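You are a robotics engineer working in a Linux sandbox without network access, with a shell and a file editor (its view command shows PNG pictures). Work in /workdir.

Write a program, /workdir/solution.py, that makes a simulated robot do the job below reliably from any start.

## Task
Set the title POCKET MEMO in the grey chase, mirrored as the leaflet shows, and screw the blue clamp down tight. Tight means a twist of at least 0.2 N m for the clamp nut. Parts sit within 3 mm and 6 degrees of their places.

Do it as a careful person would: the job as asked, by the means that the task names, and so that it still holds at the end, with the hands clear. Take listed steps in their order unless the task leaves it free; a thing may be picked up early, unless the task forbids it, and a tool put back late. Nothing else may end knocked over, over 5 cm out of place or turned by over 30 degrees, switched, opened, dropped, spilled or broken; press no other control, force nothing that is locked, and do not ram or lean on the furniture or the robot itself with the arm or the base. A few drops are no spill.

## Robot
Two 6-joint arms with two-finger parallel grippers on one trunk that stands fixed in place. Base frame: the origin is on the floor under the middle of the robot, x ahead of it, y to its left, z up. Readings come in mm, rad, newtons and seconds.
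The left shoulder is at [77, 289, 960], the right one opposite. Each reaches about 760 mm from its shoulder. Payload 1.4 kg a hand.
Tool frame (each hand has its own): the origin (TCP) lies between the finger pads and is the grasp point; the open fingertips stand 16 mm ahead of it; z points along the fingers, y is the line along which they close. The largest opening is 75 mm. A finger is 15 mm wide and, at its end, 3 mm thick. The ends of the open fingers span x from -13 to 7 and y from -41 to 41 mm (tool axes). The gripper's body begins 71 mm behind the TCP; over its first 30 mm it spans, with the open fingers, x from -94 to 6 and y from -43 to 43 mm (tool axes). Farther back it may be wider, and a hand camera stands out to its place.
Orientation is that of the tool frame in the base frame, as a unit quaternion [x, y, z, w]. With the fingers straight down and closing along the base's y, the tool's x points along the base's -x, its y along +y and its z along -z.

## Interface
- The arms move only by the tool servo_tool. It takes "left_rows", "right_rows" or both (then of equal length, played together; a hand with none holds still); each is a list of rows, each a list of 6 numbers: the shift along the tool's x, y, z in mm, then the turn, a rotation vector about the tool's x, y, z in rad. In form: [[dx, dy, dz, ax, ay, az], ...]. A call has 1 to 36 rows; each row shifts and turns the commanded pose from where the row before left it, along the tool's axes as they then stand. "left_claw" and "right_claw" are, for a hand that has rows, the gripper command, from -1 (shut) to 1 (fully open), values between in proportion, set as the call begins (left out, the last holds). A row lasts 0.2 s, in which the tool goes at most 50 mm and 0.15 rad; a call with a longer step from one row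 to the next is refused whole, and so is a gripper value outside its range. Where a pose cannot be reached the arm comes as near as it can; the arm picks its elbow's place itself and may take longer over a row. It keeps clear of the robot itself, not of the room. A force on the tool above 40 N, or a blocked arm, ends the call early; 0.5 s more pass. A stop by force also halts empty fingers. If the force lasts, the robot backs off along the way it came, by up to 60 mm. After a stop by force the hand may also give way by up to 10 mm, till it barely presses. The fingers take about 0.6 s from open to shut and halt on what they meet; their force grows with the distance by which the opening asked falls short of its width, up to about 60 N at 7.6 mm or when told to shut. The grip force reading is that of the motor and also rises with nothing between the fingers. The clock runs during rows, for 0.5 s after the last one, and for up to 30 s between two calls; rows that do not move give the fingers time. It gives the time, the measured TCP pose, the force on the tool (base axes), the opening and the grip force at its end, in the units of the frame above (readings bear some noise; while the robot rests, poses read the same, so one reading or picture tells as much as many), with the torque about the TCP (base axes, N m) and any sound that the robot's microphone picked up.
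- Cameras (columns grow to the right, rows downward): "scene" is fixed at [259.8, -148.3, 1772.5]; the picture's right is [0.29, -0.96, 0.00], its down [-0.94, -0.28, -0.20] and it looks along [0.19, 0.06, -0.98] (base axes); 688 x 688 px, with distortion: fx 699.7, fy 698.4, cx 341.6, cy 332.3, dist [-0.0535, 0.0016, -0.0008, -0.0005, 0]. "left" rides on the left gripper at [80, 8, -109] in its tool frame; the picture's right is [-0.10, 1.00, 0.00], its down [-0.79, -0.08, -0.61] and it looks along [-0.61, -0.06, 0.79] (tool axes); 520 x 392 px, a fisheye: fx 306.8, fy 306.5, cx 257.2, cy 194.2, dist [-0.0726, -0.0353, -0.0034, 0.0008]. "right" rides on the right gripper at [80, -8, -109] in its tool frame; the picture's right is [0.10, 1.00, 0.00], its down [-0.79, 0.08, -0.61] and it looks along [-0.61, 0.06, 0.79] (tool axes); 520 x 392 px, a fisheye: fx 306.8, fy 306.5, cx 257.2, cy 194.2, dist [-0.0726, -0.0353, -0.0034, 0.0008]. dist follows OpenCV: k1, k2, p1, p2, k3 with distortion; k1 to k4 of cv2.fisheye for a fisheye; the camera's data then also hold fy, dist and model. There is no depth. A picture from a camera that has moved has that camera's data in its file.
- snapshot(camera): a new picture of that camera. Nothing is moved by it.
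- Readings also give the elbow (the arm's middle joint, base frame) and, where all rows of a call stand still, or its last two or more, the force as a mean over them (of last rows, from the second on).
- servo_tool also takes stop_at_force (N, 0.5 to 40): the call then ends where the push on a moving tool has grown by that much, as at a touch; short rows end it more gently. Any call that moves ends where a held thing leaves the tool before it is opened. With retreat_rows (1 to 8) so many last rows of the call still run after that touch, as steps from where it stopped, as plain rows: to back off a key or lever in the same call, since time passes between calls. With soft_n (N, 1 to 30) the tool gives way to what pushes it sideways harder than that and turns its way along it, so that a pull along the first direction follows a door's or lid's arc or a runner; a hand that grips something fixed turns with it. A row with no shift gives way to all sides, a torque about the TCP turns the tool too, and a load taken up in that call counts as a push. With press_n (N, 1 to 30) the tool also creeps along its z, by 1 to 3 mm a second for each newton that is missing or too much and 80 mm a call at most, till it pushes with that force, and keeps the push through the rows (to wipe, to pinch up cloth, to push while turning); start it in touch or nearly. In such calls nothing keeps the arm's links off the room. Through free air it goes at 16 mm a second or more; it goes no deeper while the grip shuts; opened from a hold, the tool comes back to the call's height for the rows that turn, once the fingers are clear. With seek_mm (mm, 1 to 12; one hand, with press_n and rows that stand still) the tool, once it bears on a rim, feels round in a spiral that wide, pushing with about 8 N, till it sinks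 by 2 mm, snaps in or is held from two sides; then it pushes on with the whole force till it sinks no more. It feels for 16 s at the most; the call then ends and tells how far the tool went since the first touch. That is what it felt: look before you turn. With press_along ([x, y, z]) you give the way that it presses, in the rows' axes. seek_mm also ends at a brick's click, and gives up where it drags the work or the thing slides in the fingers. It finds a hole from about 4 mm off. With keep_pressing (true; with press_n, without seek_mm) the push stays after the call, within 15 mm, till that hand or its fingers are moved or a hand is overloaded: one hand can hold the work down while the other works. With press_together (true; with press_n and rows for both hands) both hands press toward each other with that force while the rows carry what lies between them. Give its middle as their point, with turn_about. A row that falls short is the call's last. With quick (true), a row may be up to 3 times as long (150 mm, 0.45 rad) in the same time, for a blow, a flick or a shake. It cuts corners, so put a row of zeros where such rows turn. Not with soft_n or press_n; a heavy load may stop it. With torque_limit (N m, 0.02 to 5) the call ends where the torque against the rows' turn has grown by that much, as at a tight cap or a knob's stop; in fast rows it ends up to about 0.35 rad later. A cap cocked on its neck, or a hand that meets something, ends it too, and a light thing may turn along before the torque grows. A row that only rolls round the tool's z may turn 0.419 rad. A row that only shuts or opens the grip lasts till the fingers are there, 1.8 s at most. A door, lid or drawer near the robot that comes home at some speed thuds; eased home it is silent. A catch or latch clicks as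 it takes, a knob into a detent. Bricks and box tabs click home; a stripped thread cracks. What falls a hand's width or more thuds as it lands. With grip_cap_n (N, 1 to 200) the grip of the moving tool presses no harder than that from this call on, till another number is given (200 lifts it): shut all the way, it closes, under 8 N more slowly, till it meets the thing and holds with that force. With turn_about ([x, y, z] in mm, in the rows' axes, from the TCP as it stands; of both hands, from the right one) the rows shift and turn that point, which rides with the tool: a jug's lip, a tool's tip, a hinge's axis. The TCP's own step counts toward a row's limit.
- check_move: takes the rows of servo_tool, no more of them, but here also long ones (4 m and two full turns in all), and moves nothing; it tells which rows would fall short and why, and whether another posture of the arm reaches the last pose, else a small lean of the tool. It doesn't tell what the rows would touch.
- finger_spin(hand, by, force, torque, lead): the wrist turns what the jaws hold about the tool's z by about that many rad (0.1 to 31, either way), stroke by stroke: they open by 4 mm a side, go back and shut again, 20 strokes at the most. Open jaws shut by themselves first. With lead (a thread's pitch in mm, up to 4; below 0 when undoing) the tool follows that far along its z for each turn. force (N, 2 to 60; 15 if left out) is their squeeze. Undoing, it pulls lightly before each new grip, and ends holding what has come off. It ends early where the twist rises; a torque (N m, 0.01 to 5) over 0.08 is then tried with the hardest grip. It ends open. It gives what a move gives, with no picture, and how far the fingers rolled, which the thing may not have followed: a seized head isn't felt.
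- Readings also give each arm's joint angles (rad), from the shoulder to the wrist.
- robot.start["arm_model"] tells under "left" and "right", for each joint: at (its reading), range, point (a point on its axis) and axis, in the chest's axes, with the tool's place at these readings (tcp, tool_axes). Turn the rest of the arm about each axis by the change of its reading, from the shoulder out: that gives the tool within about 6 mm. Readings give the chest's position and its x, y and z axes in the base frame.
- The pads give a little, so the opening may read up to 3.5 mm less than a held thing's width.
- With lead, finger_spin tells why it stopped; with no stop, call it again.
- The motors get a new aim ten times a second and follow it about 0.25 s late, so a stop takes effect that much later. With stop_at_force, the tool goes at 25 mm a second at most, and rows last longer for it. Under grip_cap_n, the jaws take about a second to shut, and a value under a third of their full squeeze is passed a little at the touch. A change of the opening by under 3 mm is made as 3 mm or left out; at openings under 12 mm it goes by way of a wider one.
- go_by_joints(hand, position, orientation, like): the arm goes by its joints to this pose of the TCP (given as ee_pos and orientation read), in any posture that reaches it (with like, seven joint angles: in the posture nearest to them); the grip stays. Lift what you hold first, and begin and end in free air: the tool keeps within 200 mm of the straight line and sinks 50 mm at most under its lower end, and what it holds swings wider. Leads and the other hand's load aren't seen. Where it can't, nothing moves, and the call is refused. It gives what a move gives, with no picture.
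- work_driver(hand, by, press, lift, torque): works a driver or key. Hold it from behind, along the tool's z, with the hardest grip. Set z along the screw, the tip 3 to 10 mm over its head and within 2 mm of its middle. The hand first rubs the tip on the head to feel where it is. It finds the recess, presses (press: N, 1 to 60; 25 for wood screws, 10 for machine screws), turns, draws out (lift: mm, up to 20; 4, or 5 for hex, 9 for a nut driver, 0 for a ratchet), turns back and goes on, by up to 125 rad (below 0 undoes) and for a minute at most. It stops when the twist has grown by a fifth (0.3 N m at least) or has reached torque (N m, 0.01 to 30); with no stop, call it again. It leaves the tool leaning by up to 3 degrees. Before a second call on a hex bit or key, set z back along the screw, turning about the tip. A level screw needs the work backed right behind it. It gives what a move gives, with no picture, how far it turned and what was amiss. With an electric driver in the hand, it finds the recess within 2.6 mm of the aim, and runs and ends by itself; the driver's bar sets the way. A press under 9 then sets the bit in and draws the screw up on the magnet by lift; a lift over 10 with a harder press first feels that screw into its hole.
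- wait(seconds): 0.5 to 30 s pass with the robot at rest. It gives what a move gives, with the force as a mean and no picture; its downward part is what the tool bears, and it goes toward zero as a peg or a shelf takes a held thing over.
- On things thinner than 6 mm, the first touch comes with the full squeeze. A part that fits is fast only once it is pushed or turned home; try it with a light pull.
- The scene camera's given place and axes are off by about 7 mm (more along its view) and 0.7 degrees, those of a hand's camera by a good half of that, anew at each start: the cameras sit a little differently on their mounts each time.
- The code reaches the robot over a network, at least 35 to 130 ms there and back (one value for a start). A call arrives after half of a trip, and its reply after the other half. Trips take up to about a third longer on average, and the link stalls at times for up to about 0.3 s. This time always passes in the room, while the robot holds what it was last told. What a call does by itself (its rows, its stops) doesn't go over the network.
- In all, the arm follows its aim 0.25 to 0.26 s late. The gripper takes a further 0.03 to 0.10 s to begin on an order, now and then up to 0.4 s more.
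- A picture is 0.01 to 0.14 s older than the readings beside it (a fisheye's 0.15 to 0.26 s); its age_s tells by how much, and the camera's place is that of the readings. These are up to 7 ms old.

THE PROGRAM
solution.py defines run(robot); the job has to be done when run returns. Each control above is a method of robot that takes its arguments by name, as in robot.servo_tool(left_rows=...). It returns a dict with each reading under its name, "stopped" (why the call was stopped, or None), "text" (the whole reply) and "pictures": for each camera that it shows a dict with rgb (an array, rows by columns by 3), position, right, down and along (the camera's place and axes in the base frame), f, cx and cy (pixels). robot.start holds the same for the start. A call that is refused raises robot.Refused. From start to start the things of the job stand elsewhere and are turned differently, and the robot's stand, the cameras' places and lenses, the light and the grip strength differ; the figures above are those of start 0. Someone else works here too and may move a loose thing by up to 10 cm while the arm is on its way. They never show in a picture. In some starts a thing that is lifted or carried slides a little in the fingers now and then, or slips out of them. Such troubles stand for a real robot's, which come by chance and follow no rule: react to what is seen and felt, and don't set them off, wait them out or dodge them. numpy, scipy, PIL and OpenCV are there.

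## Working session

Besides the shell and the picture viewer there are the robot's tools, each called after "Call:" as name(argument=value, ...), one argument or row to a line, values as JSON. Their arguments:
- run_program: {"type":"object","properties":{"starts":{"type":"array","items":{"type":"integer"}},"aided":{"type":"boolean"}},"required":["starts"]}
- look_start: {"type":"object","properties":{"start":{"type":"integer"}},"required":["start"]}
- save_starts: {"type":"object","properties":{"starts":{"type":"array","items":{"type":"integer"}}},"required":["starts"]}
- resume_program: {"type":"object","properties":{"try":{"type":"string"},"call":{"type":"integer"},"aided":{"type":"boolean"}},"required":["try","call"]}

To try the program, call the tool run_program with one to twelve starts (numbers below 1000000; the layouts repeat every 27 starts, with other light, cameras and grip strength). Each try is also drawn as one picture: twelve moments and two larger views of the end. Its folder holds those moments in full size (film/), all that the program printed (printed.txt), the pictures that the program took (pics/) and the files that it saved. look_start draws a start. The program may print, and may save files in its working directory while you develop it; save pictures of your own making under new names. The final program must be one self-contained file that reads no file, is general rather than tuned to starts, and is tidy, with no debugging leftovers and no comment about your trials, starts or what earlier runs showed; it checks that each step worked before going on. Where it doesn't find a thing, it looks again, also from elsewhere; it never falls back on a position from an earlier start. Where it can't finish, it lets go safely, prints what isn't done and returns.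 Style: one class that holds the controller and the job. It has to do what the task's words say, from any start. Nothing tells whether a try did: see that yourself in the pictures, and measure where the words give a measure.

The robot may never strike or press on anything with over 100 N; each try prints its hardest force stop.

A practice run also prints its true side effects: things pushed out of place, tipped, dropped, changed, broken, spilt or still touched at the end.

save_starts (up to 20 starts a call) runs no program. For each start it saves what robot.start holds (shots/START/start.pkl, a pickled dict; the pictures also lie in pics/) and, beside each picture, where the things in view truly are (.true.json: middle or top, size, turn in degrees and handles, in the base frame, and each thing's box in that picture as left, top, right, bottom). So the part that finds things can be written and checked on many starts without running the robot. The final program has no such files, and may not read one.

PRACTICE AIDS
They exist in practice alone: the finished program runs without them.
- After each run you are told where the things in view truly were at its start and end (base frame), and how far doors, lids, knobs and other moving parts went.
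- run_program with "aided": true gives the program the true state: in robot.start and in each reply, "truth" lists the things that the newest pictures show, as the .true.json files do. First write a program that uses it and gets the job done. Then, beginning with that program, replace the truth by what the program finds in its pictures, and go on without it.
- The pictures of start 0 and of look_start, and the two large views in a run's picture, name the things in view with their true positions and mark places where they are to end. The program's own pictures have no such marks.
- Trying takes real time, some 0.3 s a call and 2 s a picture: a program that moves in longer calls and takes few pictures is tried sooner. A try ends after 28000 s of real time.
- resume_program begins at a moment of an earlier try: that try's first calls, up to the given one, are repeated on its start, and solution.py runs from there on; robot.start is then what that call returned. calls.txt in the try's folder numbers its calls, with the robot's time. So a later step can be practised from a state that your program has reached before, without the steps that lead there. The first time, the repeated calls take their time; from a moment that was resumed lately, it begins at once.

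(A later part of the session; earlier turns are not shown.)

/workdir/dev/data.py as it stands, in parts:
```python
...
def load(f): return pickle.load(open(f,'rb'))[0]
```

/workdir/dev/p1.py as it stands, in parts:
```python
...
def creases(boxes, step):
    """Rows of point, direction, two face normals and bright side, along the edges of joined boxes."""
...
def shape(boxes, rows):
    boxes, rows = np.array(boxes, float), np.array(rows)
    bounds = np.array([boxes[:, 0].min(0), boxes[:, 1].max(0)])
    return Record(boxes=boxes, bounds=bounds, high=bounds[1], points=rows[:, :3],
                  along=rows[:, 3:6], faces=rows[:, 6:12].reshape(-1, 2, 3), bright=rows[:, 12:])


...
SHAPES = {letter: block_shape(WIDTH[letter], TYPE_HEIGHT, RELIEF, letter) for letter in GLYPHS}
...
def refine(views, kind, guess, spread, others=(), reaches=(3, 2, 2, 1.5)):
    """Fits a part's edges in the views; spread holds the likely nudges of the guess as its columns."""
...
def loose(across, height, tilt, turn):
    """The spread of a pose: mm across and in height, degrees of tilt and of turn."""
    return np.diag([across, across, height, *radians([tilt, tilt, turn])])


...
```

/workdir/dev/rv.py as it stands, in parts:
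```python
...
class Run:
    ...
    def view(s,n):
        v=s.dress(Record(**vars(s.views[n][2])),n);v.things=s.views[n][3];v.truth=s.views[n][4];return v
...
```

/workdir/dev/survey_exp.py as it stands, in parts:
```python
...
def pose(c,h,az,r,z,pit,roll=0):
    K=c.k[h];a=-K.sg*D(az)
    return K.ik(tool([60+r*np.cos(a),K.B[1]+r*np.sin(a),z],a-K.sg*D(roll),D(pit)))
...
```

```bash
cd /workdir/dev; sed -n 330,600p p5.py; cat tail.py; cat x4.py; cat d
```

```text
    def pick(self, grip, thing):
        self.take(grip, thing)
        grip.arm.load = WEIGHT.get(thing.kind, WEIGHT['nut'])
        self.lift(grip.arm, HOVER)
        self.check_grip(self.look(grip.arm))

    def release(self, arm, gap=11):
        """Opens the fingers a little and draws the hand up."""
        self.weigh(arm, 0)
        arm.held.pose, arm.held = self.tool(arm) @ arm.carried, None
        self.set_fingers(arm, arm.width + gap)
        self.lift(arm, HOVER)

    def put(self, arm, tool):
        """Sets what the arm holds down on the table."""
        thing = arm.held
        self.travel(arm, shifted(tool, HOVER * Z))
        self.check_grip(self.look(arm))
        for depth in (1, 3):
            self.glide(arm, shifted(tool, (TABLE - depth - extent(thing.kind, tool @ arm.carried)[0]) * Z), free=False)
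            if extent(thing.kind, self.tool(arm) @ arm.carried)[0] < TABLE + 2:
                break
        self.release(arm)
        thing.pose = levelled(thing.pose)
        self.track(self.look(arm), thing, 9, radians(20))

    def spots(self, thing, heights, keep_out=False):
        near = SHOULDER[self.setter.hand][:2] + (280, -100 * SIDE[self.setter.hand])
        return free_spots(thing.kind, self.ground, heights, covered([self.chase], 12) | keep_out, near, 60)

    def stage(self, thing, keep_out=False):
        """Brings a part nearer to standing upright, in the open, and turned as the setter needs it."""
        heights, best = self.heights(thing), None
        spots = self.spots(thing, heights, keep_out)
        for grip in sorted((grip for arm in self.arms for grip in grips(arm, thing, heights)), key=lambda grip: grip.cost):
            if best and grip.cost > best.total - 1.5:
                break
            place = set_down(grip, thing, spots, heights, self.setter)
            if place and (not best or grip.cost + place.cost < best.total):
                best = Record(grip=grip, place=place, total=grip.cost + place.cost)
        require(best, f'no hand gets at the {thing.kind}')
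        self.pick(best.grip, thing)
        best.grip.carried = best.grip.arm.carried
        self.put(best.grip.arm, (set_down(best.grip, thing, spots, heights, self.setter) or best.place).tool)

    # ------------------------------------------------------------ the chase

    def site_chase(self):
        """Brings the chase to where one arm reaches all of it well."""
        for _ in range(12):
            self.setter = min(self.arms, key=lambda arm: awkwardness(arm, self.chase.pose))
            if awkwardness(self.setter, self.chase.pose) < 2.5 + self.surveys / 2:
                return
            heights, best = self.heights(self.chase), None
            holds = [grip for arm in self.arms for grip in grips(arm, self.chase, heights)]
            pieces = [thing for thing in self.things if thing is not self.chase and thing.seat is None]
            for site in sorted(sites(self.arms, self.ground, pieces), key=lambda site: site.cost):
                if best and site.cost > best.total - 3:
                    break
                for grip in holds:
                    way = haul(grip, self.chase, site, heights)
                    if way and (not best or site.cost + grip.cost + way.cost < best.total):
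                        best = Record(site=site, grip=grip, way=way, total=site.cost + grip.cost + way.cost)
            require(best, "the chase can't be brought within reach")
            self.setter = min(self.arms, key=lambda arm: awkwardness(arm, best.site.pose))
            if best.site.blockers:
                self.stage(best.site.blockers[0], footprint(best.site.pose, CHASE[0], 22))
            else:
                self.carry_chase(best.grip, best.way)
        require(False, "the chase doesn't come to its place")

    def carry_chase(self, grip, way):
        arm = grip.arm
        self.take(grip, self.chase)
        self.weigh(arm, WEIGHT['chase'])
        for _ in range(3):
            self.glide(arm, shifted(way.tools[0], way.lift * Z), pace=6)
            sag = self.sag(arm, arm.q)
            arm.load += (way.tools[0, 2, 3] + way.lift - self.tool(arm)[2, 3]) / (sag ** 2 @ STIFFNESS)
            require(7 < arm.load < 22, "the chase doesn't come up")
            if self.tool(arm)[2, 3] > way.tools[0, 2, 3] + way.lift - 4:
                break
        path = solve(arm, shifted(way.tools, way.lift * Z))
        self.play([(arm, self.commands(arm, paced(arm.hand, np.vstack([arm.q - arm.play, path[1:]]), 18)))])
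        self.glide(arm, way.tools[-1], pace=5)
        self.release(arm, 10)
        self.track(self.look(arm), self.chase, 14, radians(7))

    # ------------------------------------------------------------ setting

    def fetch(self, kind):
        """Gets a part of this kind into the setter's hand, held for setting."""
        for _ in range(6):
            fitting = [thing for thing in self.things if thing.kind == kind and thing.seat is None]
            if not fitting and kind in GLYPHS:
                unread = [thing for thing in self.things if thing.kind == 'block']
                require(unread, f'no {kind} is in sight')
                self.identify(unread[0])
                continue
            require(fitting, f'no {kind} is in sight')
            for thing in fitting:
                if kind == 'O' and thing.pose[2, 2] > .9 and not thing.nick:
                    self.find_nick(thing)
            options = [(thing, *setting_grips(self.setter, thing, thing.pose[None], self.heights(thing))) for thing in fitting]
            thing, (tool,), (cost,) = min(options, key=lambda option: option[2][0])
            if cost > 2.2:
                self.stage(thing)
                continue
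            width, carried = setting_width(kind), inv(setting_grip(kind))
            thing.pose = tool @ carried
            self.pick(Record(arm=self.setter, tool=tool, opening=width + 16, width=width, carried=carried), thing)
            return thing
        require(False, f"the {kind} doesn't come to hand")

    def peek(self, point, yaws):
        """A near view of a point, looking along one of the yaws as nearly as an arm can."""
        yaw, turn, pitch, height = grid(yaws, span(1.6, .2), radians(np.arange(0, 41, 10)), [35, 50]).reshape(-1, 4).T
        R = tool_axes(yaw + turn, pitch)
        tools = frame(R, point + R @ (-15, 0, 0) + height[:, None] * Z)
        rooms = room(self.heights(), shifted(tools, -8 * Z), hand_points(75, 75))
        costs = [unease(leeway(solve(arm, tools)), rooms) + 2 * turn ** 2 + 3 * (pitch - .4) ** 2 + height / 50 for arm in self.arms]
        arm, best = np.unravel_index(np.argmin(costs), np.shape(costs))
        require(np.isfinite(costs[arm][best]), 'a place is out of sight')
        self.travel(self.arms[arm], tools[best], 75)
        return self.look(self.arms[arm])

    def identify(self, thing):
        """Reads the letter on a block that doesn't stand upright, or else turns the block up."""
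        for _ in range(2):
            view = self.peek(thing.pose[:3, 3], [heading(-thing.pose[:3, 2])])
            named = name_block([view], self.track(view, thing), around(self.things, thing.pose))
            thing.kind, thing.pose = named.kind, named.pose
            if named.kind != 'block':
                return
        self.stage(thing)

    def find_nick(self, thing):
        """Tells which way round a standing O is, from the groove in one of its sides."""
        for swerve in (0, .4, -.4):
            view = self.peek(thing.pose[:3, 3], heading(thing.pose[:3, 1]) + swerve + np.array([0, pi]))
            self.track(view, thing)
            side = np.sign(carry(inv(thing.pose), view.pose[:3, 3])[1])
            thing.nick += side * np.clip((.035 - nick_depth(view, thing.pose, side)) / .035, -1.5, 1.5)
            if abs(thing.nick) >= 1:
                break
        thing.pose, thing.nick = thing.pose @ frame(ROLLS[0 if thing.nick > 0 else 2]), 1

    def sight(self, arm):
        """Sees the part in the hand and the chase in one picture, and returns the part's pose in the chase."""
        view = self.look(arm)
        self.check_grip(view)
        hide(view, arm.held)
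        self.track(view, self.chase, 5, radians(2))
        return inv(self.chase.pose) @ arm.held.pose

    def steer(self, arm, *places, pace=5, free=False):
        """Takes the part in the hand through these places in the chase, and tells what it lacks to the last."""
        self.glide(arm, *(self.chase.pose @ frame(p=place) @ inv(arm.carried) for place in places), pace=pace, free=free)
        return places[-1] - (inv(self.chase.pose) @ self.tool(arm) @ arm.carried)[:3, 3]

    def hover(self, arm, place, tolerance):
        """Brings the part in the hand over a place in the chase."""
        above = np.add(place, 32 * Z)
        self.travel(arm, self.chase.pose @ frame(p=above) @ inv(arm.carried))
        for _ in range(4):
            miss = between(self.sight(arm), frame(p=above))
            if norm(miss[:2]) < tolerance and abs(miss[5]) < .07:
                return
            self.steer(arm, above, pace=9, free=True)
        require(False, f"the {arm.held.kind} doesn't come over the chase")

    def set_block(self, kind, seat):
        """Lowers a block before its slot's mouth, leans it on the outer rail and slides it home along that."""
        arm, thing = self.setter, self.fetch(kind)
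        home, outward = seat[:3, 3], np.sign(seat[1, 3]) * Y
        mouth = np.array([MOUTH - WIDTH[kind] / 2, home[1], home[2] + 4])
        self.hover(arm, mouth - 4 * outward, 6)
        for lean in (3.5, 5, 2):
            require(self.steer(arm, mouth - 4 * outward, pace=7)[2] > -4, f'the {kind} stands on something')
            if self.steer(arm, mouth + lean * outward, mouth + lean * outward + 13 * X, pace=4)[0] < 4.5:
                break
            self.steer(arm, mouth - 4 * outward)
            self.sight(arm)
        else:
            require(False, f"the {kind} doesn't go into its slot")
        self.steer(arm, home + 3 * Z, home + 8 * X - Z)
        self.release(arm, 8)
        self.confirm(arm, thing, seat)

    def thread(self, arm):
        """Puts the hole of the held part over the stud, and tells how high its underside has come to rest."""
        hole = HOLES[arm.held.kind]
        for _ in range(4):
            self.hover(arm, STUD - hole - 3 * X - 16 * Z, 4)
            self.steer(arm, STUD - hole - 3 * X + 4 * Z, pace=3, free=True)
            self.sight(arm)
            self.steer(arm, STUD - hole + 2 * Z, pace=3)
            self.call('servo_tool', **{arm.hand + '_rows': [[0] * 6] * 2}, press_n=4, seek_mm=5)
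            self.resync()
            place = carry(self.sight(arm), hole)
            if norm((place - STUD)[:2]) < 3 and place[2] < STUD[2] - 2:
                return place[2]
            self.lift(arm, 25)
        require(False, f"the {arm.held.kind} doesn't go over the stud")

    def set_clamp(self, seat):
        arm, thing = self.setter, self.fetch('clamp')
        self.thread(arm)
        self.steer(arm, seat[:3, 3] - 2 * Z, pace=3)
        self.release(arm, 8)
        self.confirm(arm, thing, seat)

    def set_nut(self, seat):
        arm, thing = self.setter, self.fetch('nut')
        self.thread(arm)
        self.screw(arm, thing, seat)

    def confirm(self, arm, thing, seat):
        """Sees that a part stands in its seat, and notes how."""
        view = self.look(arm)
        self.track(view, self.chase, 5, radians(2))
        thing.seat, thing.pose = seat, self.chase.pose @ seat
        try:
            self.track(view, thing, 4, radians(5))
        except RuntimeError:
            thing.seat = None
            raise
        thing.seat = inv(self.chase.pose) @ thing.pose

    def recover(self):
        """Lets go of what the hands hold and draws them up."""
        for arm in self.arms:
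            if arm.held:
                arm.load = 0
                self.release(arm)
            elif self.tool(arm)[2, 3] < TABLE + 70:
                self.set_fingers(arm, arm.opening + 8)
                self.lift(arm, HOVER)

    def work(self):
        todo, lost = list(seats()), True
        self.resync()
        for _ in range(20):
            try:
                if lost:
                    self.recover()
                    self.survey()
                self.site_chase()
                while todo:
                    kind, seat = todo[0]
                    self.set_clamp(seat) if kind == 'clamp' else self.set_nut(seat) if kind == 'nut' else self.set_block(kind, seat)
                    todo.pop(0)
                break
            except RuntimeError as trouble:
                print('Trying again:', trouble)
        self.park(self.arms)


def run(robot):
    Typesetter(robot).work()


# ---- development logging
import pickle, time, traceback, functools
np.set_printoptions(precision=1, suppress=True, linewidth=200)
LOG, OUT, ST = [], open('dev.txt', 'w'), Record(plain={'servo_tool': '', 'go_by_joints': ''}, t=0, n=0, pic=0, depth=0, truth=None, t0=time.time(), me=None)
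def say(*a): print('%5.0f p%03d ' % (ST.t, ST.pic) + ' ' * ST.depth + ' '.join(map(str, a)), file=OUT, flush=True)
def pp(T): return '(%.1f %.1f %.1f y%.1f t%.1f)' % (*T[:3, 3], np.degrees(heading(T[:3, 0])), np.degrees(np.arccos(np.clip(abs(T[2, 2]), 0, 1))))
def dd(d): return '[%.1f %.1f %.1f|%.1f %.1f %.1f]' % (*d[:3], *np.degrees(d[3:]))
def true_of(pose):
    c = [t for t in ST.truth or [] if 'centre' in t and norm(np.array(t['centre'][:2]) - pose[:2, 3]) < 12 and 'board' not in t['name']]
    return ' T:%s %s y%d t%d' % (c[0]['name'][:8], (np.array(c[0]['centre']) - pose[:3, 3]).round(1), c[0]['yaw'], c[0]['tilt']) if c else ''
def slim(x):
    if isinstance(x, Record): return Record(**{k: slim(v) for k, v in vars(x).items() if k not in ('marks', 'rgb', 'tone', 'field', 'free', 'change')})
    if isinstance(x, list): return [slim(v) for v in x]
    return x.copy() if isinstance(x, np.ndarray) else x
class Spy:
    def __init__(s, r): s.r = r; s.start = r.start; s.Refused = r.Refused
    def __getattr__(s, name):
        def f(**k):
            r = getattr(s.r, name)(**k); ST.n += 1; ST.t = r.get('clock', ST.t); ST.last = r if 'clock' in r else ST.last
            if name == 'snapshot': ST.pic += 1; ST.truth = r.get('truth')
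            extra = '|'.join(l for l in r['text'].split('\n') if not l.startswith(('left_', 'right_', 'chest', 'left j', 'right j', 'clock', 'truth', 'stops so')))
            if name not in ('snapshot', 'wait', 'check_move') and extra.strip('|') and ST.plain.setdefault(name, extra if name in ('servo_tool', 'go_by_joints') else '') != extra:
                say('SAYS', name, {a: b for a, b in k.items() if 'rows' not in a and a not in ('position', 'orientation')} or '', extra)
            return r
        return f
def wrap(name, before=None, after=None):
    g = getattr(Typesetter, name, None)
    if g is None: return
    def f(s, *a, **k):
        t = before and before(s, *a, **k)
        if t: say(name, t)
        ST.depth += 1
        try: r = g(s, *a, **k)
        finally: ST.depth -= 1
        if after: say(name, after(s, r, *a, **k))
        return r
    setattr(Typesetter, name, f)
def snapped(s, v, arm): LOG.append(('view', ST.pic, slim(v), slim(s.things), ST.truth)); return v
_snap = Typesetter.snap
Typesetter.snap = lambda s, arm: snapped(s, _snap(s, arm), arm)
_search = search
def search(*a, **k): ST.fit = _search(*a, **k); return ST.fit
_require = require
def require(c, t):
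    if not c: say('TROUBLE', t, 'lastfit %.2f/%d' % (ST.fit.score, ST.fit.count) if hasattr(ST, 'fit') else ''); LOG.append(('trouble', ST.pic, t))
    _require(c, t)
def found(s, r, views):
    LOG.append(('survey', ST.pic, slim(views), slim(s.things), Record(**{k: np.float16(v) if v.dtype == float else v for k, v in vars(s.ground).items()}), slim(s.arms)))
    return ' '.join('%s%s' % (t.kind, pp(t.pose).split(' t')[0] + ('L)' if abs(t.pose[2, 2]) < .9 else ')')) for t in s.things if t.seat is None) + ' call %d' % ST.n
wrap('find_all', after=found)
wrap('track', after=lambda s, r, v, t, *a, **k: LOG.append(('fit', ST.pic, slim(r))) or '%s %.2f/%d %s%s' % (t.kind, r.score, r.count, pp(r.pose), true_of(r.pose)))
wrap('check_grip', after=lambda s, r, v: LOG.append(('fit', ST.pic, slim(r))) or '%.2f/%d w%.1f at %s pitch %.1f%s' % (r.score, r.count, v.arm.opening, v.arm.carried[:3, 3], np.degrees(np.arctan2(v.arm.carried[0, 2], -v.arm.carried[2, 2])), true_of(r.pose)))
wrap('glide', before=lambda s, arm, *g, **k: setattr(ST, 'q0', arm.q), after=lambda s, r, arm, *goals, **k: LOG.append(('glide', ST.pic, arm.hand, ST.q0, arm.q, arm.command, k.get('free', True), arm.load, solve(arm, goals[-1]))) or 'miss %s%s' % (dd(between(s.tool(arm), goals[-1])), ' load %.1f' % arm.load if arm.load else ''))
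wrap('rub', after=lambda s, r, arm, b, sh: '%s -> %s' % (sh[-1], r))
wrap('take', before=lambda s, g, t: '%s %s %s tool %s open %d cost %.1f call %d' % (t.kind, g.arm.hand, pp(t.pose), pp(g.tool), g.opening, getattr(g, 'cost', 0), ST.n))
wrap('put', before=lambda s, arm, tool: pp(tool))
wrap('carry_chase', before=lambda s, g, w: 'lift %d to %s' % (w.lift, pp(w.tools[-1])))
wrap('set_block', before=lambda s, k, seat: '%s ======== call %d' % (k, ST.n))
wrap('confirm', after=lambda s, r, arm, t, seat: '%s OFF %s' % (t.kind, dd(between(seat, t.seat))))
wrap('identify', after=lambda s, r, t: t.kind)
wrap('steer', after=lambda s, r, arm, *p, **k: 'to %s lack %s' % (np.array(p[-1]), r))
wrap('sight', after=lambda s, r, arm: dd(between(np.eye(4), r)))
wrap('thread', after=lambda s, r, *a: str(r))
wrap('set_clamp', before=lambda s, seat: '======== call %d' % ST.n)
wrap('set_nut', before=lambda s, seat: '======== call %d' % ST.n)
_nick = nick_depth
def nick_depth(v, pose, side): r = _nick(v, pose, side); say('nick side %d depth %.3f detail %.2f' % (side, r, facing(v, pose, (0, side * 8.5, -6), side * Y))); return r
def run(robot):
    me = ST.me = Typesetter(Spy(robot))
    try: DEV(me)
    except Exception: say(traceback.format_exc())
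    finally:
        say('END real %.0f s cpu %.0f calls %d' % (time.time() - ST.t0, time.process_time(), ST.n), [(a.leads * 1e3).round() for a in me.arms])
        pickle.dump(LOG, open('log.pkl', 'wb'))
_rec = Typesetter.recover
MAXREC = 3
def rec(s):
    ST.rec = getattr(ST, 'rec', 0) + 1
    if ST.rec > MAXREC: raise SystemError('enough')
    _rec(s)
Typesetter.recover = rec
def DEV(me): me.work()
_seats = seats
def seats(): s = list(_seats()); return s[12:]
MAXREC = 2
def nut_truth(): return [(t['foot_top_z'], t['yaw'], t['tilt']) for t in ST.truth if 'nut' in t['name']] + [t['yaw'] for t in ST.truth if 'chase' in t['name']]
def screw(self, arm, thing, seat):
    def tools(rolls, tips):
        stud = carry(self.chase.pose, STUD * (1, 1, 0))
        R = tool_axes(heading(stud - SHOULDER[arm.hand]) + np.asarray(rolls))
        return frame(R, stud + 1.5 * R[..., 0] + np.multiply.outer(np.add(tips, 16), Z))
    def turn(roll, tips, pace=.11, **manner):
        now = self.tool(arm)
        stud = carry(self.chase.pose, STUD * (1, 1, 0))
        r0 = wrapped(heading(-now[:3, 0]) - heading(stud - SHOULDER[arm.hand])); t0 = now[2, 3] - stud[2] - 16
        n = int(abs(roll - r0) / pace) + 4
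        speeds = np.minimum(np.minimum(np.arange(1, n + 1), np.arange(n, 0, -1)), 3); s = np.r_[np.cumsum(speeds) / speeds.sum(), 1]
        P = tools(r0 + s * (roll - r0), t0 + s * (tips - t0))
        r = self.play([(arm, self.commands(arm, solve(arm, P)))], **manner)
        say('turn %.2f->%.2f' % (r0, roll), 'miss', dd(between(self.tool(arm), P[-1])), 'trail', (arm.command - arm.q) * 1e3, 'tq', r[arm.hand + '_torque'], 'w', arm.opening)
        return r
    arm.load = 0
    stud = carry(self.chase.pose, STUD * (1, 1, 0))
    tips = self.tool(arm)[2, 3] - stud[2] - 16 - 3
    for stroke in range(22):
        r = turn(-1.7, tips, torque_limit=.45)
        if r['stopped'] or (arm.command - arm.q)[5] < -.03: break
        self.set_fingers(arm, 40); arm.held = None
        turn(1.7, 9.5)
        view = self.look(arm)
        self.track(view, self.chase, 4, radians(3))
        say('truth', nut_truth(), 'vis', dd(between(self.tool(arm), tools(1.7, 9.5))))
        self.play([(arm, [arm.command] * 4)], 0, grip_cap_n=10)
        say('grip', ST.last[arm.hand + '_grasp_force'], arm.opening)
        tips = 7
    self.look(arm); say('truth', nut_truth())
    self.set_fingers(arm, 40)
    turn(.3, 7)
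    self.play([(arm, [arm.command] * 4)], 0, grip_cap_n=200)
    q0 = arm.q; c0 = arm.command; roll = .3
    for k in range(18):
        roll -= .015
        c = solve(arm, tools(roll, 7))
        r = self.play([(arm, [c, c, c])])
        if k % 2: self.look(arm)
        say('tight', k, 'trail', ((arm.command - arm.q) * 1e3).round(), 'moved', ((arm.q - q0) * 1e3)[5].round(), r[arm.hand + '_torque'], r[arm.hand + '_grasp_force'], nut_truth())
    self.set_fingers(arm, 40); self.lift(arm, 40)
Typesetter.screw = screw
#!/bin/bash
# d run start [from-pic [to-pic]] : dev log without survey lists and tracebacks
f=$(ls -d /workdir/runs/$1*_start$2)/dev.txt
awk -v a=${3:-0} -v b=${4:-9999} '/^ *[0-9]+ p[0-9]+/{n=substr($2,2)+0; if(n>=a&&n<=b) print}' $f | grep -v Traceback | sed -E 's/(find_all).*( call [0-9]+)/\1\2/; s/^ +//; s/ +/ /g; s/T:(letter|type|line|clamp) /T:/' | cut -c1-${W:-170}
```

```bash
cd /workdir/dev; cat rv.py; cat ed.py; python3 - <<'E'
import pickle
L=pickle.load(open('/workdir/runs/023_start16/log.pkl','rb'))
v=[e for e in L if e[0]=='view']
for t in v[-1][4]: print(t)
E
```

```text
"""offline access to a dev run: R=Run('011_start108'); R.view(n) ; python rv.py run n n n [-z zoom] [-f]"""
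import sys,glob,pickle,os,re
for _p in ('p0','p1','p2','p3','p4','p5'):
    exec(compile(open(f'/workdir/dev/{_p}.py').read(),_p,'exec'))
from vis import big,dots
np.set_printoptions(precision=2,suppress=True,linewidth=200)
class Run:
    def __init__(s,name):
        s.dir=glob.glob('/workdir/runs/'+name+'*')[-1] if not name.startswith('/') else name
        s.log=pickle.load(open(s.dir+'/log.pkl','rb'))
        s.files=sorted([f for f in glob.glob(s.dir+'/pics/*.png') if not os.path.basename(f).startswith('000_')],key=lambda f:int(os.path.basename(f).split('_')[0]))
        s.views={l[1]:l for l in s.log if l[0]=='view'}
        s.fits={}
        for l in s.log:
            if l[0]=='fit': s.fits.setdefault(l[1],[]).append(l[2])
        s.surveys=[l for l in s.log if l[0]=='survey']
    def dress(s,v,n):
        v.rgb=np.ascontiguousarray(cv2.imread(s.files[n-1])[:,:,::-1]);v.tone=toned(v.rgb);v.field=None;v.n=n
        v.free=np.ones(v.rgb.shape[:2],np.float32);v.tool=v.pose@inv(v.arm.mount);v.free=free_pixels(v,v.tool,v.arm.opening,3);return v
    def view(s,n):
        v=s.dress(Record(**vars(s.views[n][2])),n);v.things=s.views[n][3];v.truth=s.views[n][4];return v
    def survey(s,i=0):
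        l=s.surveys[i];n=len(l[2]);V=[s.dress(v,l[1]-n+1+k) for k,v in enumerate(l[2])]
        for v in V:
            v.arm=[a for a in l[5] if a.hand==v.arm.hand][0];v.truth=s.views[v.n][4]
        return V,l[3],Record(**{k:np.float32(x) if x.dtype==np.float16 else x for k,x in vars(l[4]).items()}),l[5]
def crop(v,fits,k=3,size=130,centre=None,show=True,label=''):
    im=big(v.rgb,k)
    for f,col in zip(fits,[(0,0,255),(0,255,0),(255,0,0),(255,255,0)]*4):
        if show: dots(im,edges_in_view(v,f.kind,f.pose)[1],k,col)
    if size:
        c=project(v,(fits[0].pose[:3,3] if centre is None else centre)[None])[0] if fits or centre is not None else np.array([260,170])
        x,y=np.clip(c-size/2,0,(520-size,392-size)).astype(int)*k
        im=im[y:y+size*k,x:x+size*k].copy()
    cv2.putText(im,label,(3,14),0,.5,(255,255,255),1,cv2.LINE_AA);return im
def sheet(ims,cols,name):
    ims=ims+[0*ims[0]]*(-len(ims)%cols)
    cv2.imwrite('/workdir/v/'+name+'.png',np.vstack([np.hstack(ims[i:i+cols]) for i in range(0,len(ims),cols)]))
if __name__=='__main__':
    import argparse
    a=argparse.ArgumentParser();a.add_argument('run');a.add_argument('n',nargs='+',type=int);a.add_argument('-k',type=int,default=3);a.add_argument('-s',type=int,default=110);a.add_argument('-c',type=int,default=4);a.add_argument('-p',action='store_true');a=a.parse_args()
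    R=Run(a.run);ims=[]
    for n in a.n:
        v=R.view(n);F=sorted(R.fits.get(n,[]),key=lambda f:f.kind=='chase');ims.append(crop(v,F,a.k,a.s,show=not a.p,label='%d %s'%(n,' '.join('%s %.2f'%(f.kind,f.score) for f in F))))
    sheet(ims,min(a.c,len(ims)),'r')
"""tiny editor: with F('p5.py') as f: f.rep(a,b); f.cut(a,b,new)"""
class F:
    def __init__(s,n): s.n='/workdir/dev/'+n; s.s=open(s.n).read()
    def __enter__(s): return s
    def __exit__(s,e,*a):
        if e is None: open(s.n,'w').write(s.s)
    def rep(s,a,b,every=False):
        assert s.s.count(a)==1 or every and a in s.s,(s.s.count(a),a)
        s.s=s.s.replace(a,b)
    def cut(s,a,b,new):
        i=s.s.index(a); j=s.s.index(b,i) if b else len(s.s); s.s=s.s[:i]+new+s.s[j:]
{'name': 'type chase', 'centre': [308.0, 51.0, 755.0], 'size': [166.0, 72.0, 30.0], 'yaw': 135.0, 'tilt': 0, 'foot_top_z': [740.0, 770.0]}
{'name': 'letter p block', 'centre': [455.0, -360.0, 760.0], 'size': [12.0, 17.0, 23.0], 'yaw': -122.0, 'tilt': 0, 'foot_top_z': [748.0, 771.0]}
{'name': 'letter o block', 'centre': [573.0, -240.0, 752.0], 'size': [14.0, 17.0, 23.0], 'yaw': -113.0, 'tilt': 0, 'foot_top_z': [740.0, 763.0]}
{'name': 'letter c block', 'centre': [576.0, -323.0, 752.0], 'size': [13.0, 17.0, 23.0], 'yaw': 38.0, 'tilt': 0, 'foot_top_z': [740.0, 763.0]}
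{'name': 'letter k block', 'centre': [592.0, -42.0, 752.0], 'size': [13.0, 17.0, 23.0], 'yaw': -178.0, 'tilt': 0, 'foot_top_z': [740.0, 763.0]}
{'name': 'letter e block', 'centre': [620.0, 83.0, 752.0], 'size': [12.0, 17.0, 23.0], 'yaw': 76.0, 'tilt': 0, 'foot_top_z': [740.0, 763.0]}
{'name': 'letter t block', 'centre': [429.0, 196.0, 760.0], 'size': [12.0, 17.0, 23.0], 'yaw': 99.0, 'tilt': 0, 'foot_top_z': [748.0, 771.0]}
{'name': 'type spacer', 'centre': [406.0, -233.0, 758.0], 'size': [9.0, 17.0, 20.0], 'yaw': -53.0, 'tilt': 0, 'foot_top_z': [748.0, 768.0]}
{'name': 'letter m block', 'centre': [388.0, -96.0, 752.0], 'size': [16.0, 17.0, 23.0], 'yaw': -51.0, 'tilt': 0, 'foot_top_z': [740.0, 763.0]}
{'name': 'letter e block', 'centre': [667.0, -207.0, 752.0], 'size': [12.0, 17.0, 23.0], 'yaw': 19.0, 'tilt': 0, 'foot_top_z': [740.0, 763.0]}
{'name': 'letter m block', 'centre': [335.0, -157.0, 752.0], 'size': [16.0, 17.0, 23.0], 'yaw': 105.0, 'tilt': 0, 'foot_top_z': [740.0, 763.0]}
{'name': 'letter o block', 'centre': [646.0, -1.0, 752.0], 'size': [14.0, 17.0, 23.0], 'yaw': 153.0, 'tilt': 0, 'foot_top_z': [740.0, 763.0]}
{'name': 'type spacer', 'centre': [538.0, -14.0, 750.0], 'size': [9.0, 17.0, 20.0], 'yaw': -169.0, 'tilt': 0, 'foot_top_z': [740.0, 760.0]}
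{'name': 'line clamp', 'centre': [335.0, 23.0, 764.0], 'size': [64.0, 48.0, 20.0], 'yaw': 136.0, 'tilt': 0, 'foot_top_z': [754.0, 774.0]}
{'name': 'clamp nut', 'centre': [348.0, 11.0, 765.0], 'size': [26.0, 26.0, 13.0], 'yaw': 51.0, 'tilt': 0, 'foot_top_z': [759.0, 772.0]}
{'name': 'letter r block', 'centre': [471.0, 135.0, 760.0], 'size': [13.0, 17.0, 23.0], 'yaw': -86.0, 'tilt': 0, 'foot_top_z': [748.0, 771.0]}
```

```bash
cd /workdir/dev; W=150 ./d 023 16 24 42 | head -50; ls ../runs | tail -20
```

```text
54 p024 find_all call 58
54 p024 carry_chase lift 32 to (303.8 56.2 772.1 y-45.0 t15.0)
54 p024 take chase right (423.3 -15.0 752.4 y-7.1 t0.3) tool (428.5 -15.6 772.1 y173.0 t15.0) open 25 cost 3.1 call 58
86 p025 track chase 0.44/316 (424.6 -14.2 752.2 y-7.1 t0.2) T:cha [-1.6 0.2 2.8] y-7 t0
88 p025 glide miss [1.2 1.4 0.5|0.1 -0.6 0.0]
89 p026 track chase 0.38/267 (424.7 -14.4 752.0 y-7.0 t0.1) T:cha [-1.7 0.4 3. ] y-7 t0
94 p026 glide miss [1.2 1.6 7.5|0.2 -0.8 0.2] load 13.5
96 p026 glide miss [-0.3 0.0 1.5|-0.1 -0.1 0.1] load 15.8
110 p026 glide miss [-2.2 -4.2 -10.4|-1.2 0.9 -0.2] load 16.3
115 p026 glide miss [1.1 0.8 2.1|0.5 -0.4 -0.1]
117 p027 track chase 0.41/325 (306.7 51.6 754.2 y135.2 t0.4) T:cha [ 1.3 -1.6 0.8] y135 t0
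117 p027 set_clamp ======== call 78
117 p027 take clamp left (451.9 -133.6 749.8 y-62.9 t0.2) tool (460.3 -149.8 762.1 y117.1 t45.0) open 70 cost 2.1 call 78
131 p028 track clamp 0.70/167 (450.2 -133.0 749.1 y-62.9 t0.4) T:cla [1.8 0. 0.9] y-63 t0
133 p028 glide miss [1.5 -0.5 3.0|-0.1 -0.1 -0.0]
134 p029 track clamp 0.63/167 (450.6 -132.0 749.0 y-62.9 t0.4) T:cla [ 1.4 -1. 1. ] y-63 t0
138 p029 glide miss [3.2 -3.7 9.3|-1.1 -1.4 -0.3] load 0.8
140 p030 check_grip 0.59/139 w47.3 at [17.8 -0. -5.4] pitch -45.0 T:cla [ 0.5 1.3 -0.6] y-63 t2
140 p030 put (263.5 208.2 758.8 y74.0 t45.0)
148 p031 check_grip 0.58/138 w47.3 at [18. 0.2 -6.1] pitch -45.4 T:cla [-0.3 0.9 -0.1] y-107 t1
151 p031 glide miss [3.4 -0.7 -1.2|-0.2 -0.4 -0.1] load 0.8
155 p031 glide miss [-0.3 -0.0 0.4|-0.0 -0.4 -0.1]
156 p032 track clamp 0.67/168 (267.2 225.6 749.2 y-107.1 t0.3) T:cla [-0.2 -0.6 0.8] y-107 t0
156 p032 take clamp left (267.2 225.6 749.2 y-107.1 t0.0) tool (272.4 242.8 754.7 y-107.1 t0.0) open 43 cost 0.0 call 101
165 p033 track clamp 0.70/169 (267.1 224.3 749.3 y-107.2 t0.1) T:cla [-0.1 0.7 0.7] y-107 t0
167 p033 glide miss [3.9 0.0 -1.1|-0.2 -0.6 0.1]
168 p034 track clamp 0.65/167 (266.8 224.2 749.1 y-107.0 t0.3) T:cla [0.2 0.8 0.9] y-107 t0
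172 p034 glide miss [1.8 0.1 1.7|0.0 -0.4 0.1] load 0.8
173 p035 check_grip 0.59/134 w27.5 at [16.4 0.1 6.8] pitch -0.1 T:cla [0. 1.3 0.6] y-108 t0
178 p036 check_grip 0.55/135 w27.5 at [16.6 0.2 6.6] pitch -0.1 T:cla [0.8 1. 0.5] y135 t0
178 p036 track chase 0.48/140 (307.0 49.9 753.1 y135.3 t0.4) T:cha [1. 0.1 1.9] y135 t0
178 p036 sight [-41.1 -0.3 40.5|0.3 -0.3 -0.2]
181 p036 glide miss [-0.1 0.7 3.8|0.0 -0.2 -0.2] load 0.8
181 p036 steer to [-41.5 0. 31. ] lack [ 0.5 -0.5 3.7]
182 p037 check_grip 0.62/135 w27.5 at [16.6 0.2 6.5] pitch -0.1 T:cla [0.2 1. 0.7] y136 t0
182 p037 track chase 0.49/135 (307.2 49.5 752.7 y135.4 t0.2) T:cha [0.8 0.5 2.3] y135 t0
182 p037 sight [-41.8 0.2 27.5|-0.1 -0.3 0.0]
183 p037 glide miss [-1.9 2.2 1.4|0.3 0.4 0.2] load 0.8
183 p037 steer to [-38.5 0. 29. ] lack [ 2.9 -0.2 1.6]
194 p037 SAYS servo_tool {'press_n': 4, 'seek_mm': 5} the left tool went since the first touch: [-2.4, 3.2, -13.5]|stopped in row 2 (left hand): it sa
197 p038 check_grip 0.52/131 w27.5 at [15.9 0.2 4.1] pitch 2.6 T:cla [ 0.4 1.7 -1.4] y135 t3
197 p038 track chase 0.47/141 (307.4 48.8 753.1 y135.4 t0.4) T:cha [0.6 2.2 1.9] y135 t0
197 p038 sight [-38.0 -0.4 14.3|0.7 7.1 0.0]
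197 p038 thread 6.608130296377925
199 p038 glide miss [-0.2 -0.1 -6.2|0.3 -0.0 -0.2] load 0.8
199 p038 steer to [-38.5 0. 8. ] lack [ 0. 0.2 -6.1]
204 p038 glide miss [1.0 -1.0 1.9|-0.5 -0.3 -0.0]
206 p039 track chase 0.53/168 (307.3 49.0 753.4 y135.1 t0.5) T:cha [0.7 2. 1.6] y135 t0
206 p039 track clamp 0.69/168 (334.8 21.2 763.9 y136.0 t0.5) T:cla [0.2 1.8 0.1] y136 t0
206 p039 confirm clamp OFF [-0.7 0.3 0.1|0.0 0.1 0.9]
015_start19
016_start1
016_start11
016_start19
016_start23
017_start16
017_start19
017_start23
018_start19
019_start16
019_start19
020_start1
020_start16
020_start19
020_start23
021_start19
022_start16
022_start19
023_start16
023_start19
```

```bash
cd /workdir/dev; python3 rv.py 023_start16 25 27 -s 220 -k 4 -c 2; cp ../v/r.png ../v/r1.png; python3 rv.py 023_start16 25 27 -s 220 -k 4 -c 2 -p; python3 -c "
import cv2,numpy as np
cv2.imwrite('/workdir/v/r.png',np.vstack([cv2.imread('/workdir/v/r1.png'),cv2.imread('/workdir/v/r.png')]))"
```

```text
(no output)
```

View /workdir/v/r.png

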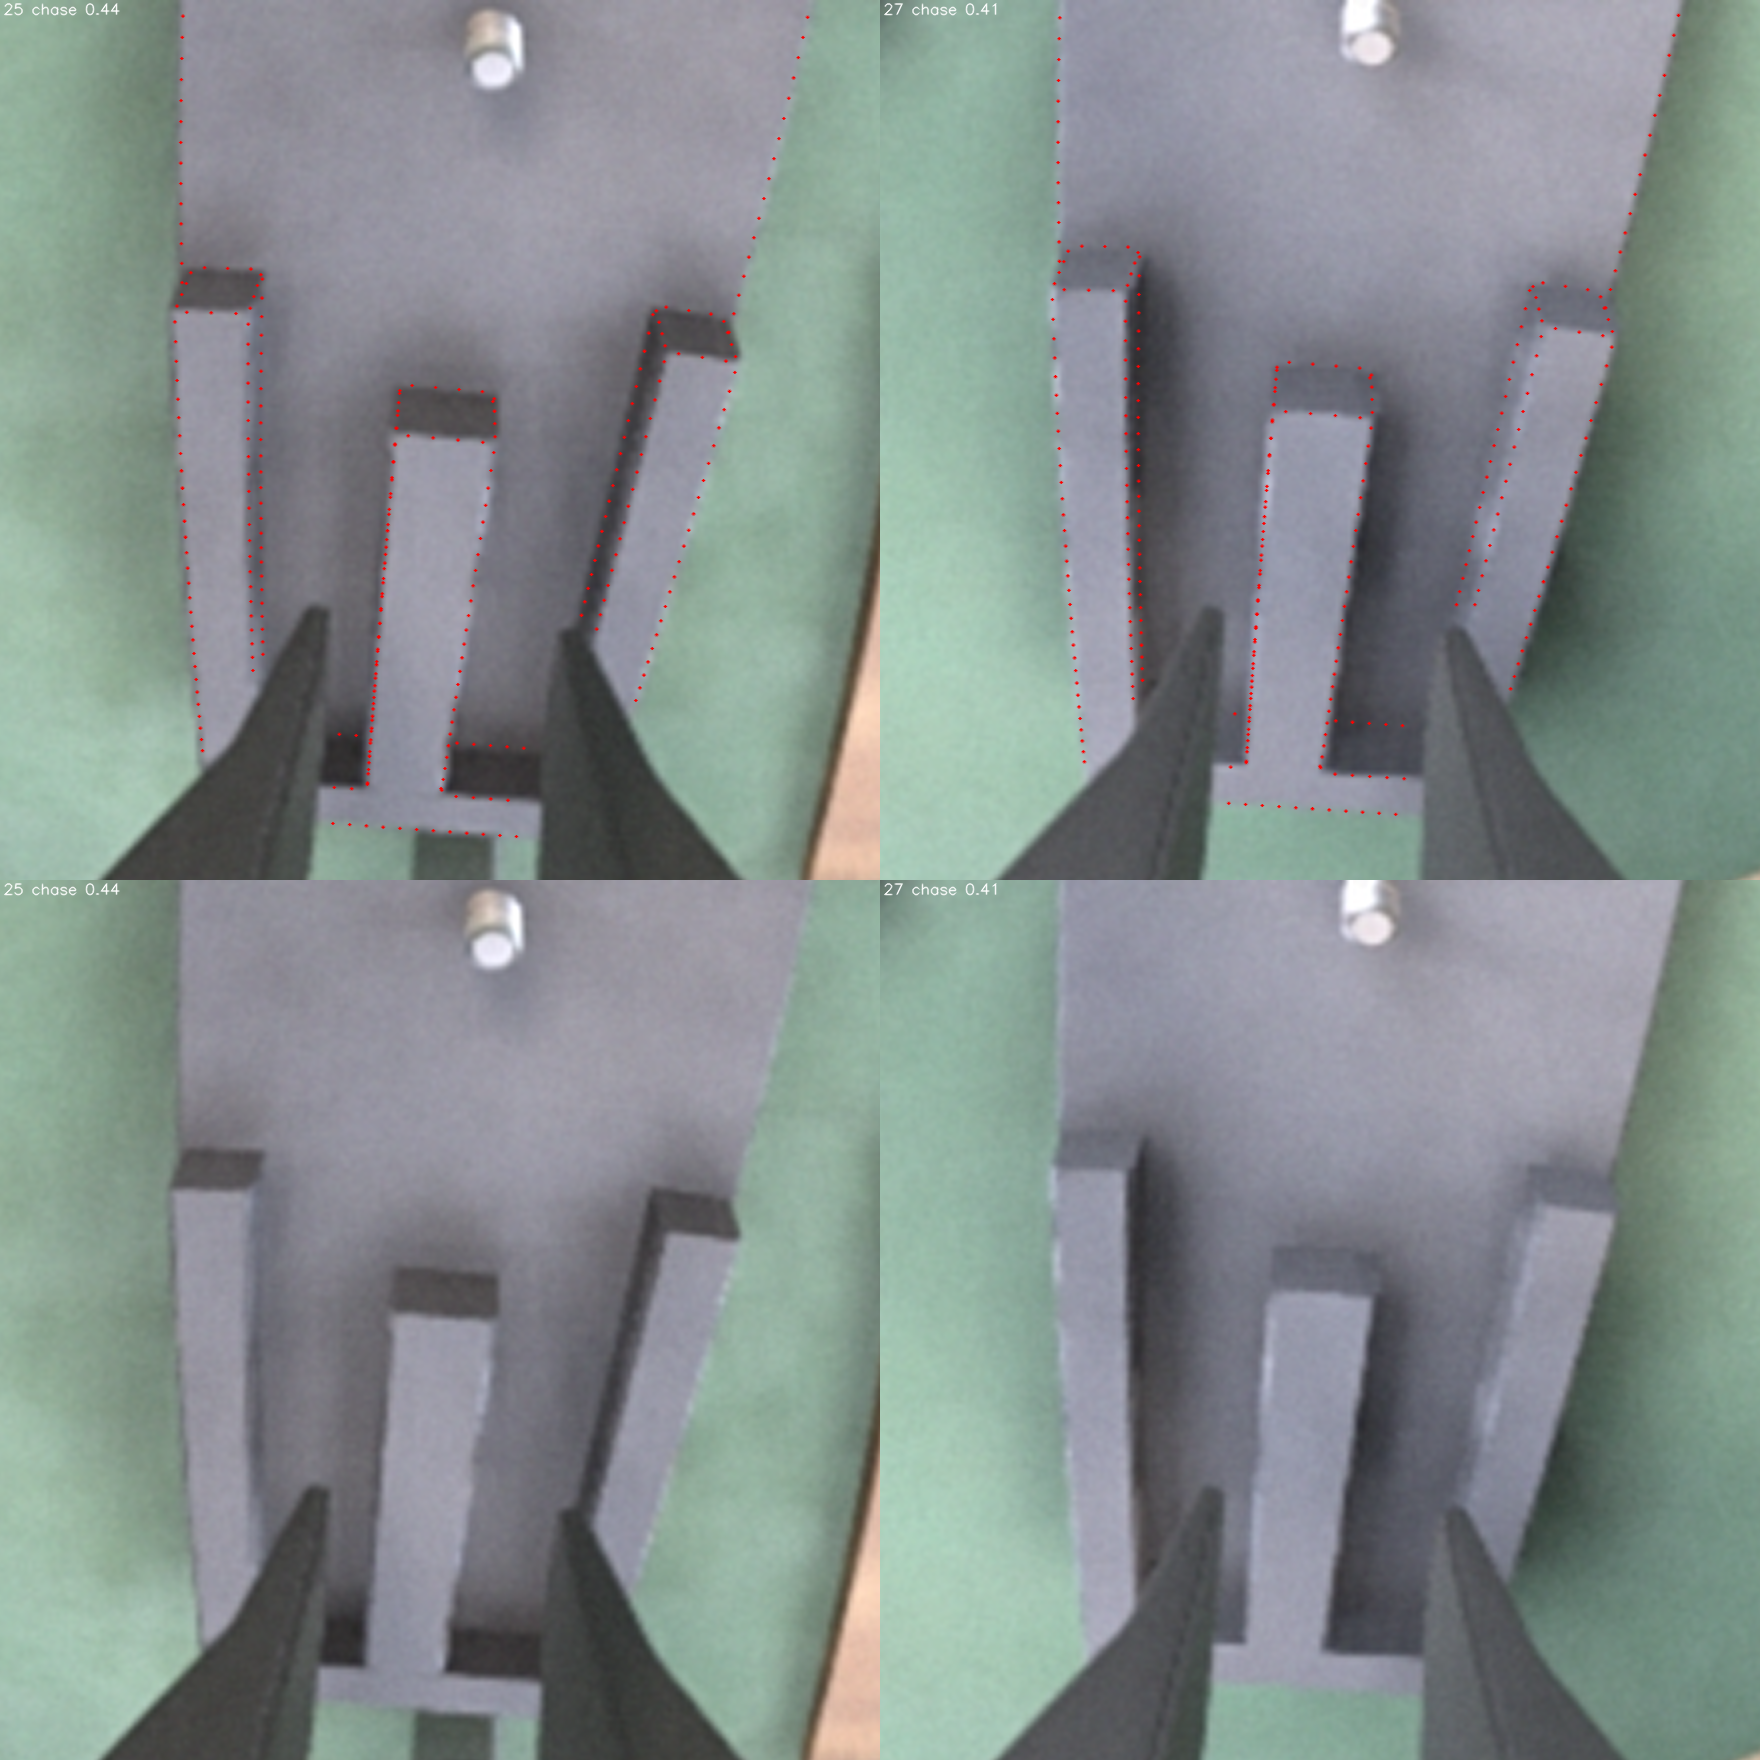

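```bash
cd /workdir/dev; cat > a.py <<'E'
from rv import *
import itertools
sets=[]
for name in ['023_start16','023_start19','020_start1','020_start23','016_start11']:
    R=Run(name)
    for n,F in R.fits.items():
        for f in F:
            if f.kind=='chase' and f.count>200 and len(sets)<400:
                v=R.view(n)
                if v.arm.held: continue
                sets.append((name,n,v,f.pose))
print(len(sets))
sets=sets[::max(1,len(sets)//24)]
def model(base=14,rail=11.9,wall=71.4,end=82,o=34.4,i=25.3,m=6.35,s=-20.5,ms=-3.4,L=83,Wd=35.9):
    C=np.array([[[-L,-Wd,-base],[L,Wd,0]],[[wall,-o,0],[end,o,rail]],[[s,i,0],[wall,o,rail]],[[s,-o,0],[wall,-i,rail]],[[ms,-m,0],[wall,m,rail]]])
    return shape(C,creases(C,3))
def ev(**k):
    SHAPES['chase']=model(**k);S=[];Zs=[]
    for name,n,v,T in sets:
        T=T.copy();T[2,3]=754
        f=refine([v],'chase',T,loose(2,1.5,.7,2),[t for t in v.things if t.kind!='chase' and norm(t.pose[:3,3]-T[:3,3])<130],reaches=(3,2,2,1.5,1.5))
        S.append(f.score);Zs.append(f.pose[2,3])
    print(k,'%.4f z %.2f'%(np.mean(S),np.mean(Zs)))
for r in (10,10.5,11,11.5,12,12.5): ev(rail=r)
for b in (12,13,14,15): ev(rail=11.5,base=b)
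E
python3 a.py
```

```text
27
{'rail': 10} 0.3955 z 754.59
{'rail': 10.5} 0.4064 z 754.24
{'rail': 11} 0.4210 z 753.94
{'rail': 11.5} 0.4383 z 753.74
{'rail': 12} 0.4523 z 753.47
{'rail': 12.5} 0.4470 z 753.18
{'rail': 11.5, 'base': 12} 0.4559 z 753.79
{'rail': 11.5, 'base': 13} 0.4454 z 753.73
{'rail': 11.5, 'base': 14} 0.4383 z 753.74
{'rail': 11.5, 'base': 15} 0.4371 z 753.77
```

```bash
cd /workdir/dev; ls ../runs/023_start16; W=200 ./d 023 16 55 99 | grep -v "track\|grip 1\|grip [0-9]" | tail -42 | sed 's/miss \[[^]]*\]//'
```

```text
calls.txt
dev.txt
film
film.png
log.pkl
pics
printed.txt
solution.py
390 p057 truth [([763.0, 776.0], -96.0, 0), 135.0] vis [0.8 -0.9 -0.0|-0.3 0.0 0.0]
400 p057 turn 1.71->-1.70  trail [ -3.1 -21.6 13.6 -15.2 -5. -16.8] tq [-0.06, -0.07, 0.04] w 25.3
409 p057 turn -1.70->1.70  trail [ 8.3 -22.6 6.1 -7.2 2.7 10.9] tq [-0.03, 0.04, 0.01] w 40.3
410 p058 truth [([762.0, 775.0], 70.0, 0), 135.0] vis [1.1 -0.7 -0.0|-0.2 0.2 0.1]
421 p058 turn 1.70->-1.70  trail [ -3.8 -18.8 7.1 -7. -5.5 -18.2] tq [-0.01, 0.02, 0.05] w 24.9
429 p058 turn -1.70->1.70  trail [ 7.5 -19.9 -2.4 1.2 1.7 12.1] tq [0.01, 0.01, -0.02] w 39.8
430 p059 truth [([761.0, 774.0], -126.0, 0), 135.0] vis [1.2 -1.3 1.3|-0.1 0.5 0.1]
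440 p059 turn 1.70->-1.70  trail [ -2.6 -20.3 5.3 -2.6 -2.9 -16.1] tq [-0.04, -0.06, 0.08] w 25.3
449 p059 turn -1.70->1.70  trail [ 7.6 -23.9 7.2 -7.1 2.7 10.1] tq [-0.02, 0.03, 0.0] w 40.3
450 p060 truth [([761.0, 774.0], 41.0, 0), 135.0] vis [0.5 -1.2 0.5|-0.3 0.3 -0.0]
461 p060 turn 1.70->-1.70  trail [ -1.6 -20. 8.6 -8. -3.5 -21.7] tq [-0.18, -0.03, 0.06] w 24.6
469 p060 turn -1.70->1.70  trail [ 8.6 -19.5 -2.3 -0.3 -0.9 8.9] tq [-0.02, 0.01, 0.0] w 39.6
470 p061 truth [([760.0, 773.0], -155.0, 0), 135.0] vis [1.1 -1.8 1.0|-0.4 0.4 -0.2]
481 p061 turn 1.71->-1.70  trail [ -2.3 -20.2 6.4 -3.8 -2.9 -19. ] tq [-0.06, -0.01, 0.01] w 25.3
489 p061 turn -1.70->1.70  trail [ 11. -15.5 -5.6 3.4 -5.5 11.1] tq [0.0, 0.07, -0.03] w 40.3
490 p062 truth [([760.0, 773.0], 12.0, 0), 136.0] vis [1.4 -1.5 0.4|-0.4 0.8 -0.0]
501 p062 turn 1.70->-1.70  trail [ -1.5 -16.4 3. -0.9 -5.9 -22.1] tq [-0.08, 0.03, 0.06] w 24.6
509 p062 turn -1.70->1.70  trail [ 8.8 -22.3 6.4 -7. -3.6 11. ] tq [-0.01, 0.03, 0.0] w 39.6
510 p063 truth [([759.0, 772.0], 176.0, 0), 136.0] vis [0.3 -1.8 0.0|-0.5 0.4 -0.1]
521 p063 turn 1.70->-1.70  trail [ -5. -15. -2.3 7.7 -12.7 -30.2] tq [-0.01, 0.0, 0.13] w 25.3
522 p064 truth [([759.0, 772.0], 62.0, 0), 136.0]
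528 p064 turn -1.70->0.30  trail [ 11.2 -15.3 -12.2 6.1 -12. 6.8] tq [0.0, -0.02, -0.02] w 40.3
531 p064 tight 0 trail [ 3. 12. -25. 13. -8. -19.] moved -3.0 [0.04, 0.01, 0.08] 58.2 [([759.0, 772.0], 62.0, 0), 136.0]
533 p065 tight 1 trail [ 4. 13. -26. 13. -8. -32.] moved -4.0 [0.06, -0.09, 0.13] 57.5 [([759.0, 772.0], 61.0, 0), 135.0]
534 p065 tight 2 trail [ 4. 15. -29. 17. -7. -37.] moved -12.0 [0.17, -0.05, 0.12] 58.0 [([759.0, 772.0], 61.0, 0), 135.0]
536 p066 tight 3 trail [ 3. 15. -30. 16. -5. -39.] moved -25.0 [0.14, -0.01, 0.19] 57.9 [([759.0, 772.0], 60.0, 0), 135.0]
538 p066 tight 4 trail [ 2. 15. -31. 17. -5. -40.] moved -36.0 [0.15, -0.11, 0.19] 58.1 [([759.0, 772.0], 60.0, 0), 135.0]
540 p067 tight 5 trail [ 3. 16. -32. 20. -4. -37.] moved -53.0 [0.18, -0.02, 0.21] 57.8 [([759.0, 772.0], 59.0, 0), 135.0]
541 p067 tight 6 trail [ 2. 14. -29. 15. -4. -45.] moved -59.0 [0.14, -0.06, 0.16] 57.7 [([759.0, 772.0], 59.0, 0), 135.0]
543 p068 tight 7 trail [ 0. 18. -34. 22. -3. -42.] moved -75.0 [0.16, -0.09, 0.2] 58.2 [([759.0, 772.0], 58.0, 0), 135.0]
545 p068 tight 8 trail [ 2. 14. -29. 15. -4. -48.] moved -83.0 [0.07, -0.13, 0.22] 58.2 [([759.0, 772.0], 58.0, 0), 135.0]
547 p069 tight 9 trail [ 2. 16. -32. 19. -4. -42.] moved -103.0 [0.19, -0.1, 0.25] 57.5 [([759.0, 772.0], 56.0, 0), 135.0]
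548 p069 tight 10 trail [ 2. 15. -30. 18. -4. -49.] moved -110.0 [0.07, -0.06, 0.26] 58.2 [([759.0, 772.0], 56.0, 0), 135.0]
550 p070 tight 11 trail [ 2. 17. -33. 19. -4. -47.] moved -125.0 [0.11, -0.06, 0.27] 58.1 [([759.0, 772.0], 55.0, 0), 135.0]
552 p070 tight 12 trail [ 1. 17. -34. 20. -2. -54.] moved -131.0 [0.04, -0.15, 0.26] 57.9 [([759.0, 772.0], 55.0, 0), 135.0]
554 p071 tight 13 trail [ 1. 18. -35. 21. -2. -51.] moved -149.0 [0.14, -0.08, 0.3] 57.6 [([759.0, 772.0], 54.0, 0), 135.0]
555 p071 tight 14 trail [ 0. 18. -35. 21. -2. -57.] moved -156.0 [0.06, -0.05, 0.37] 58.4 [([759.0, 772.0], 54.0, 0), 135.0]
557 p072 tight 15 trail [ 1. 16. -31. 17. -3. -49.] moved -177.0 [0.0, -0.06, 0.33] 58.2 [([759.0, 772.0], 52.0, 0), 135.0]
559 p072 tight 16 trail [ 1. 16. -31. 19. -3. -53.] moved -187.0 [0.06, -0.09, 0.34] 57.7 [([759.0, 772.0], 52.0, 0), 135.0]
561 p073 tight 17 trail [ 0. 15. -31. 17. -2. -53.] moved -201.0 [0.02, -0.03, 0.33] 58.4 [([759.0, 772.0], 51.0, 0), 135.0]
564 p073 glide 
568 p073 END real 597 s cpu 36 calls 294 [array([[ -8., -23., -20., -11., -10., -13.],
```

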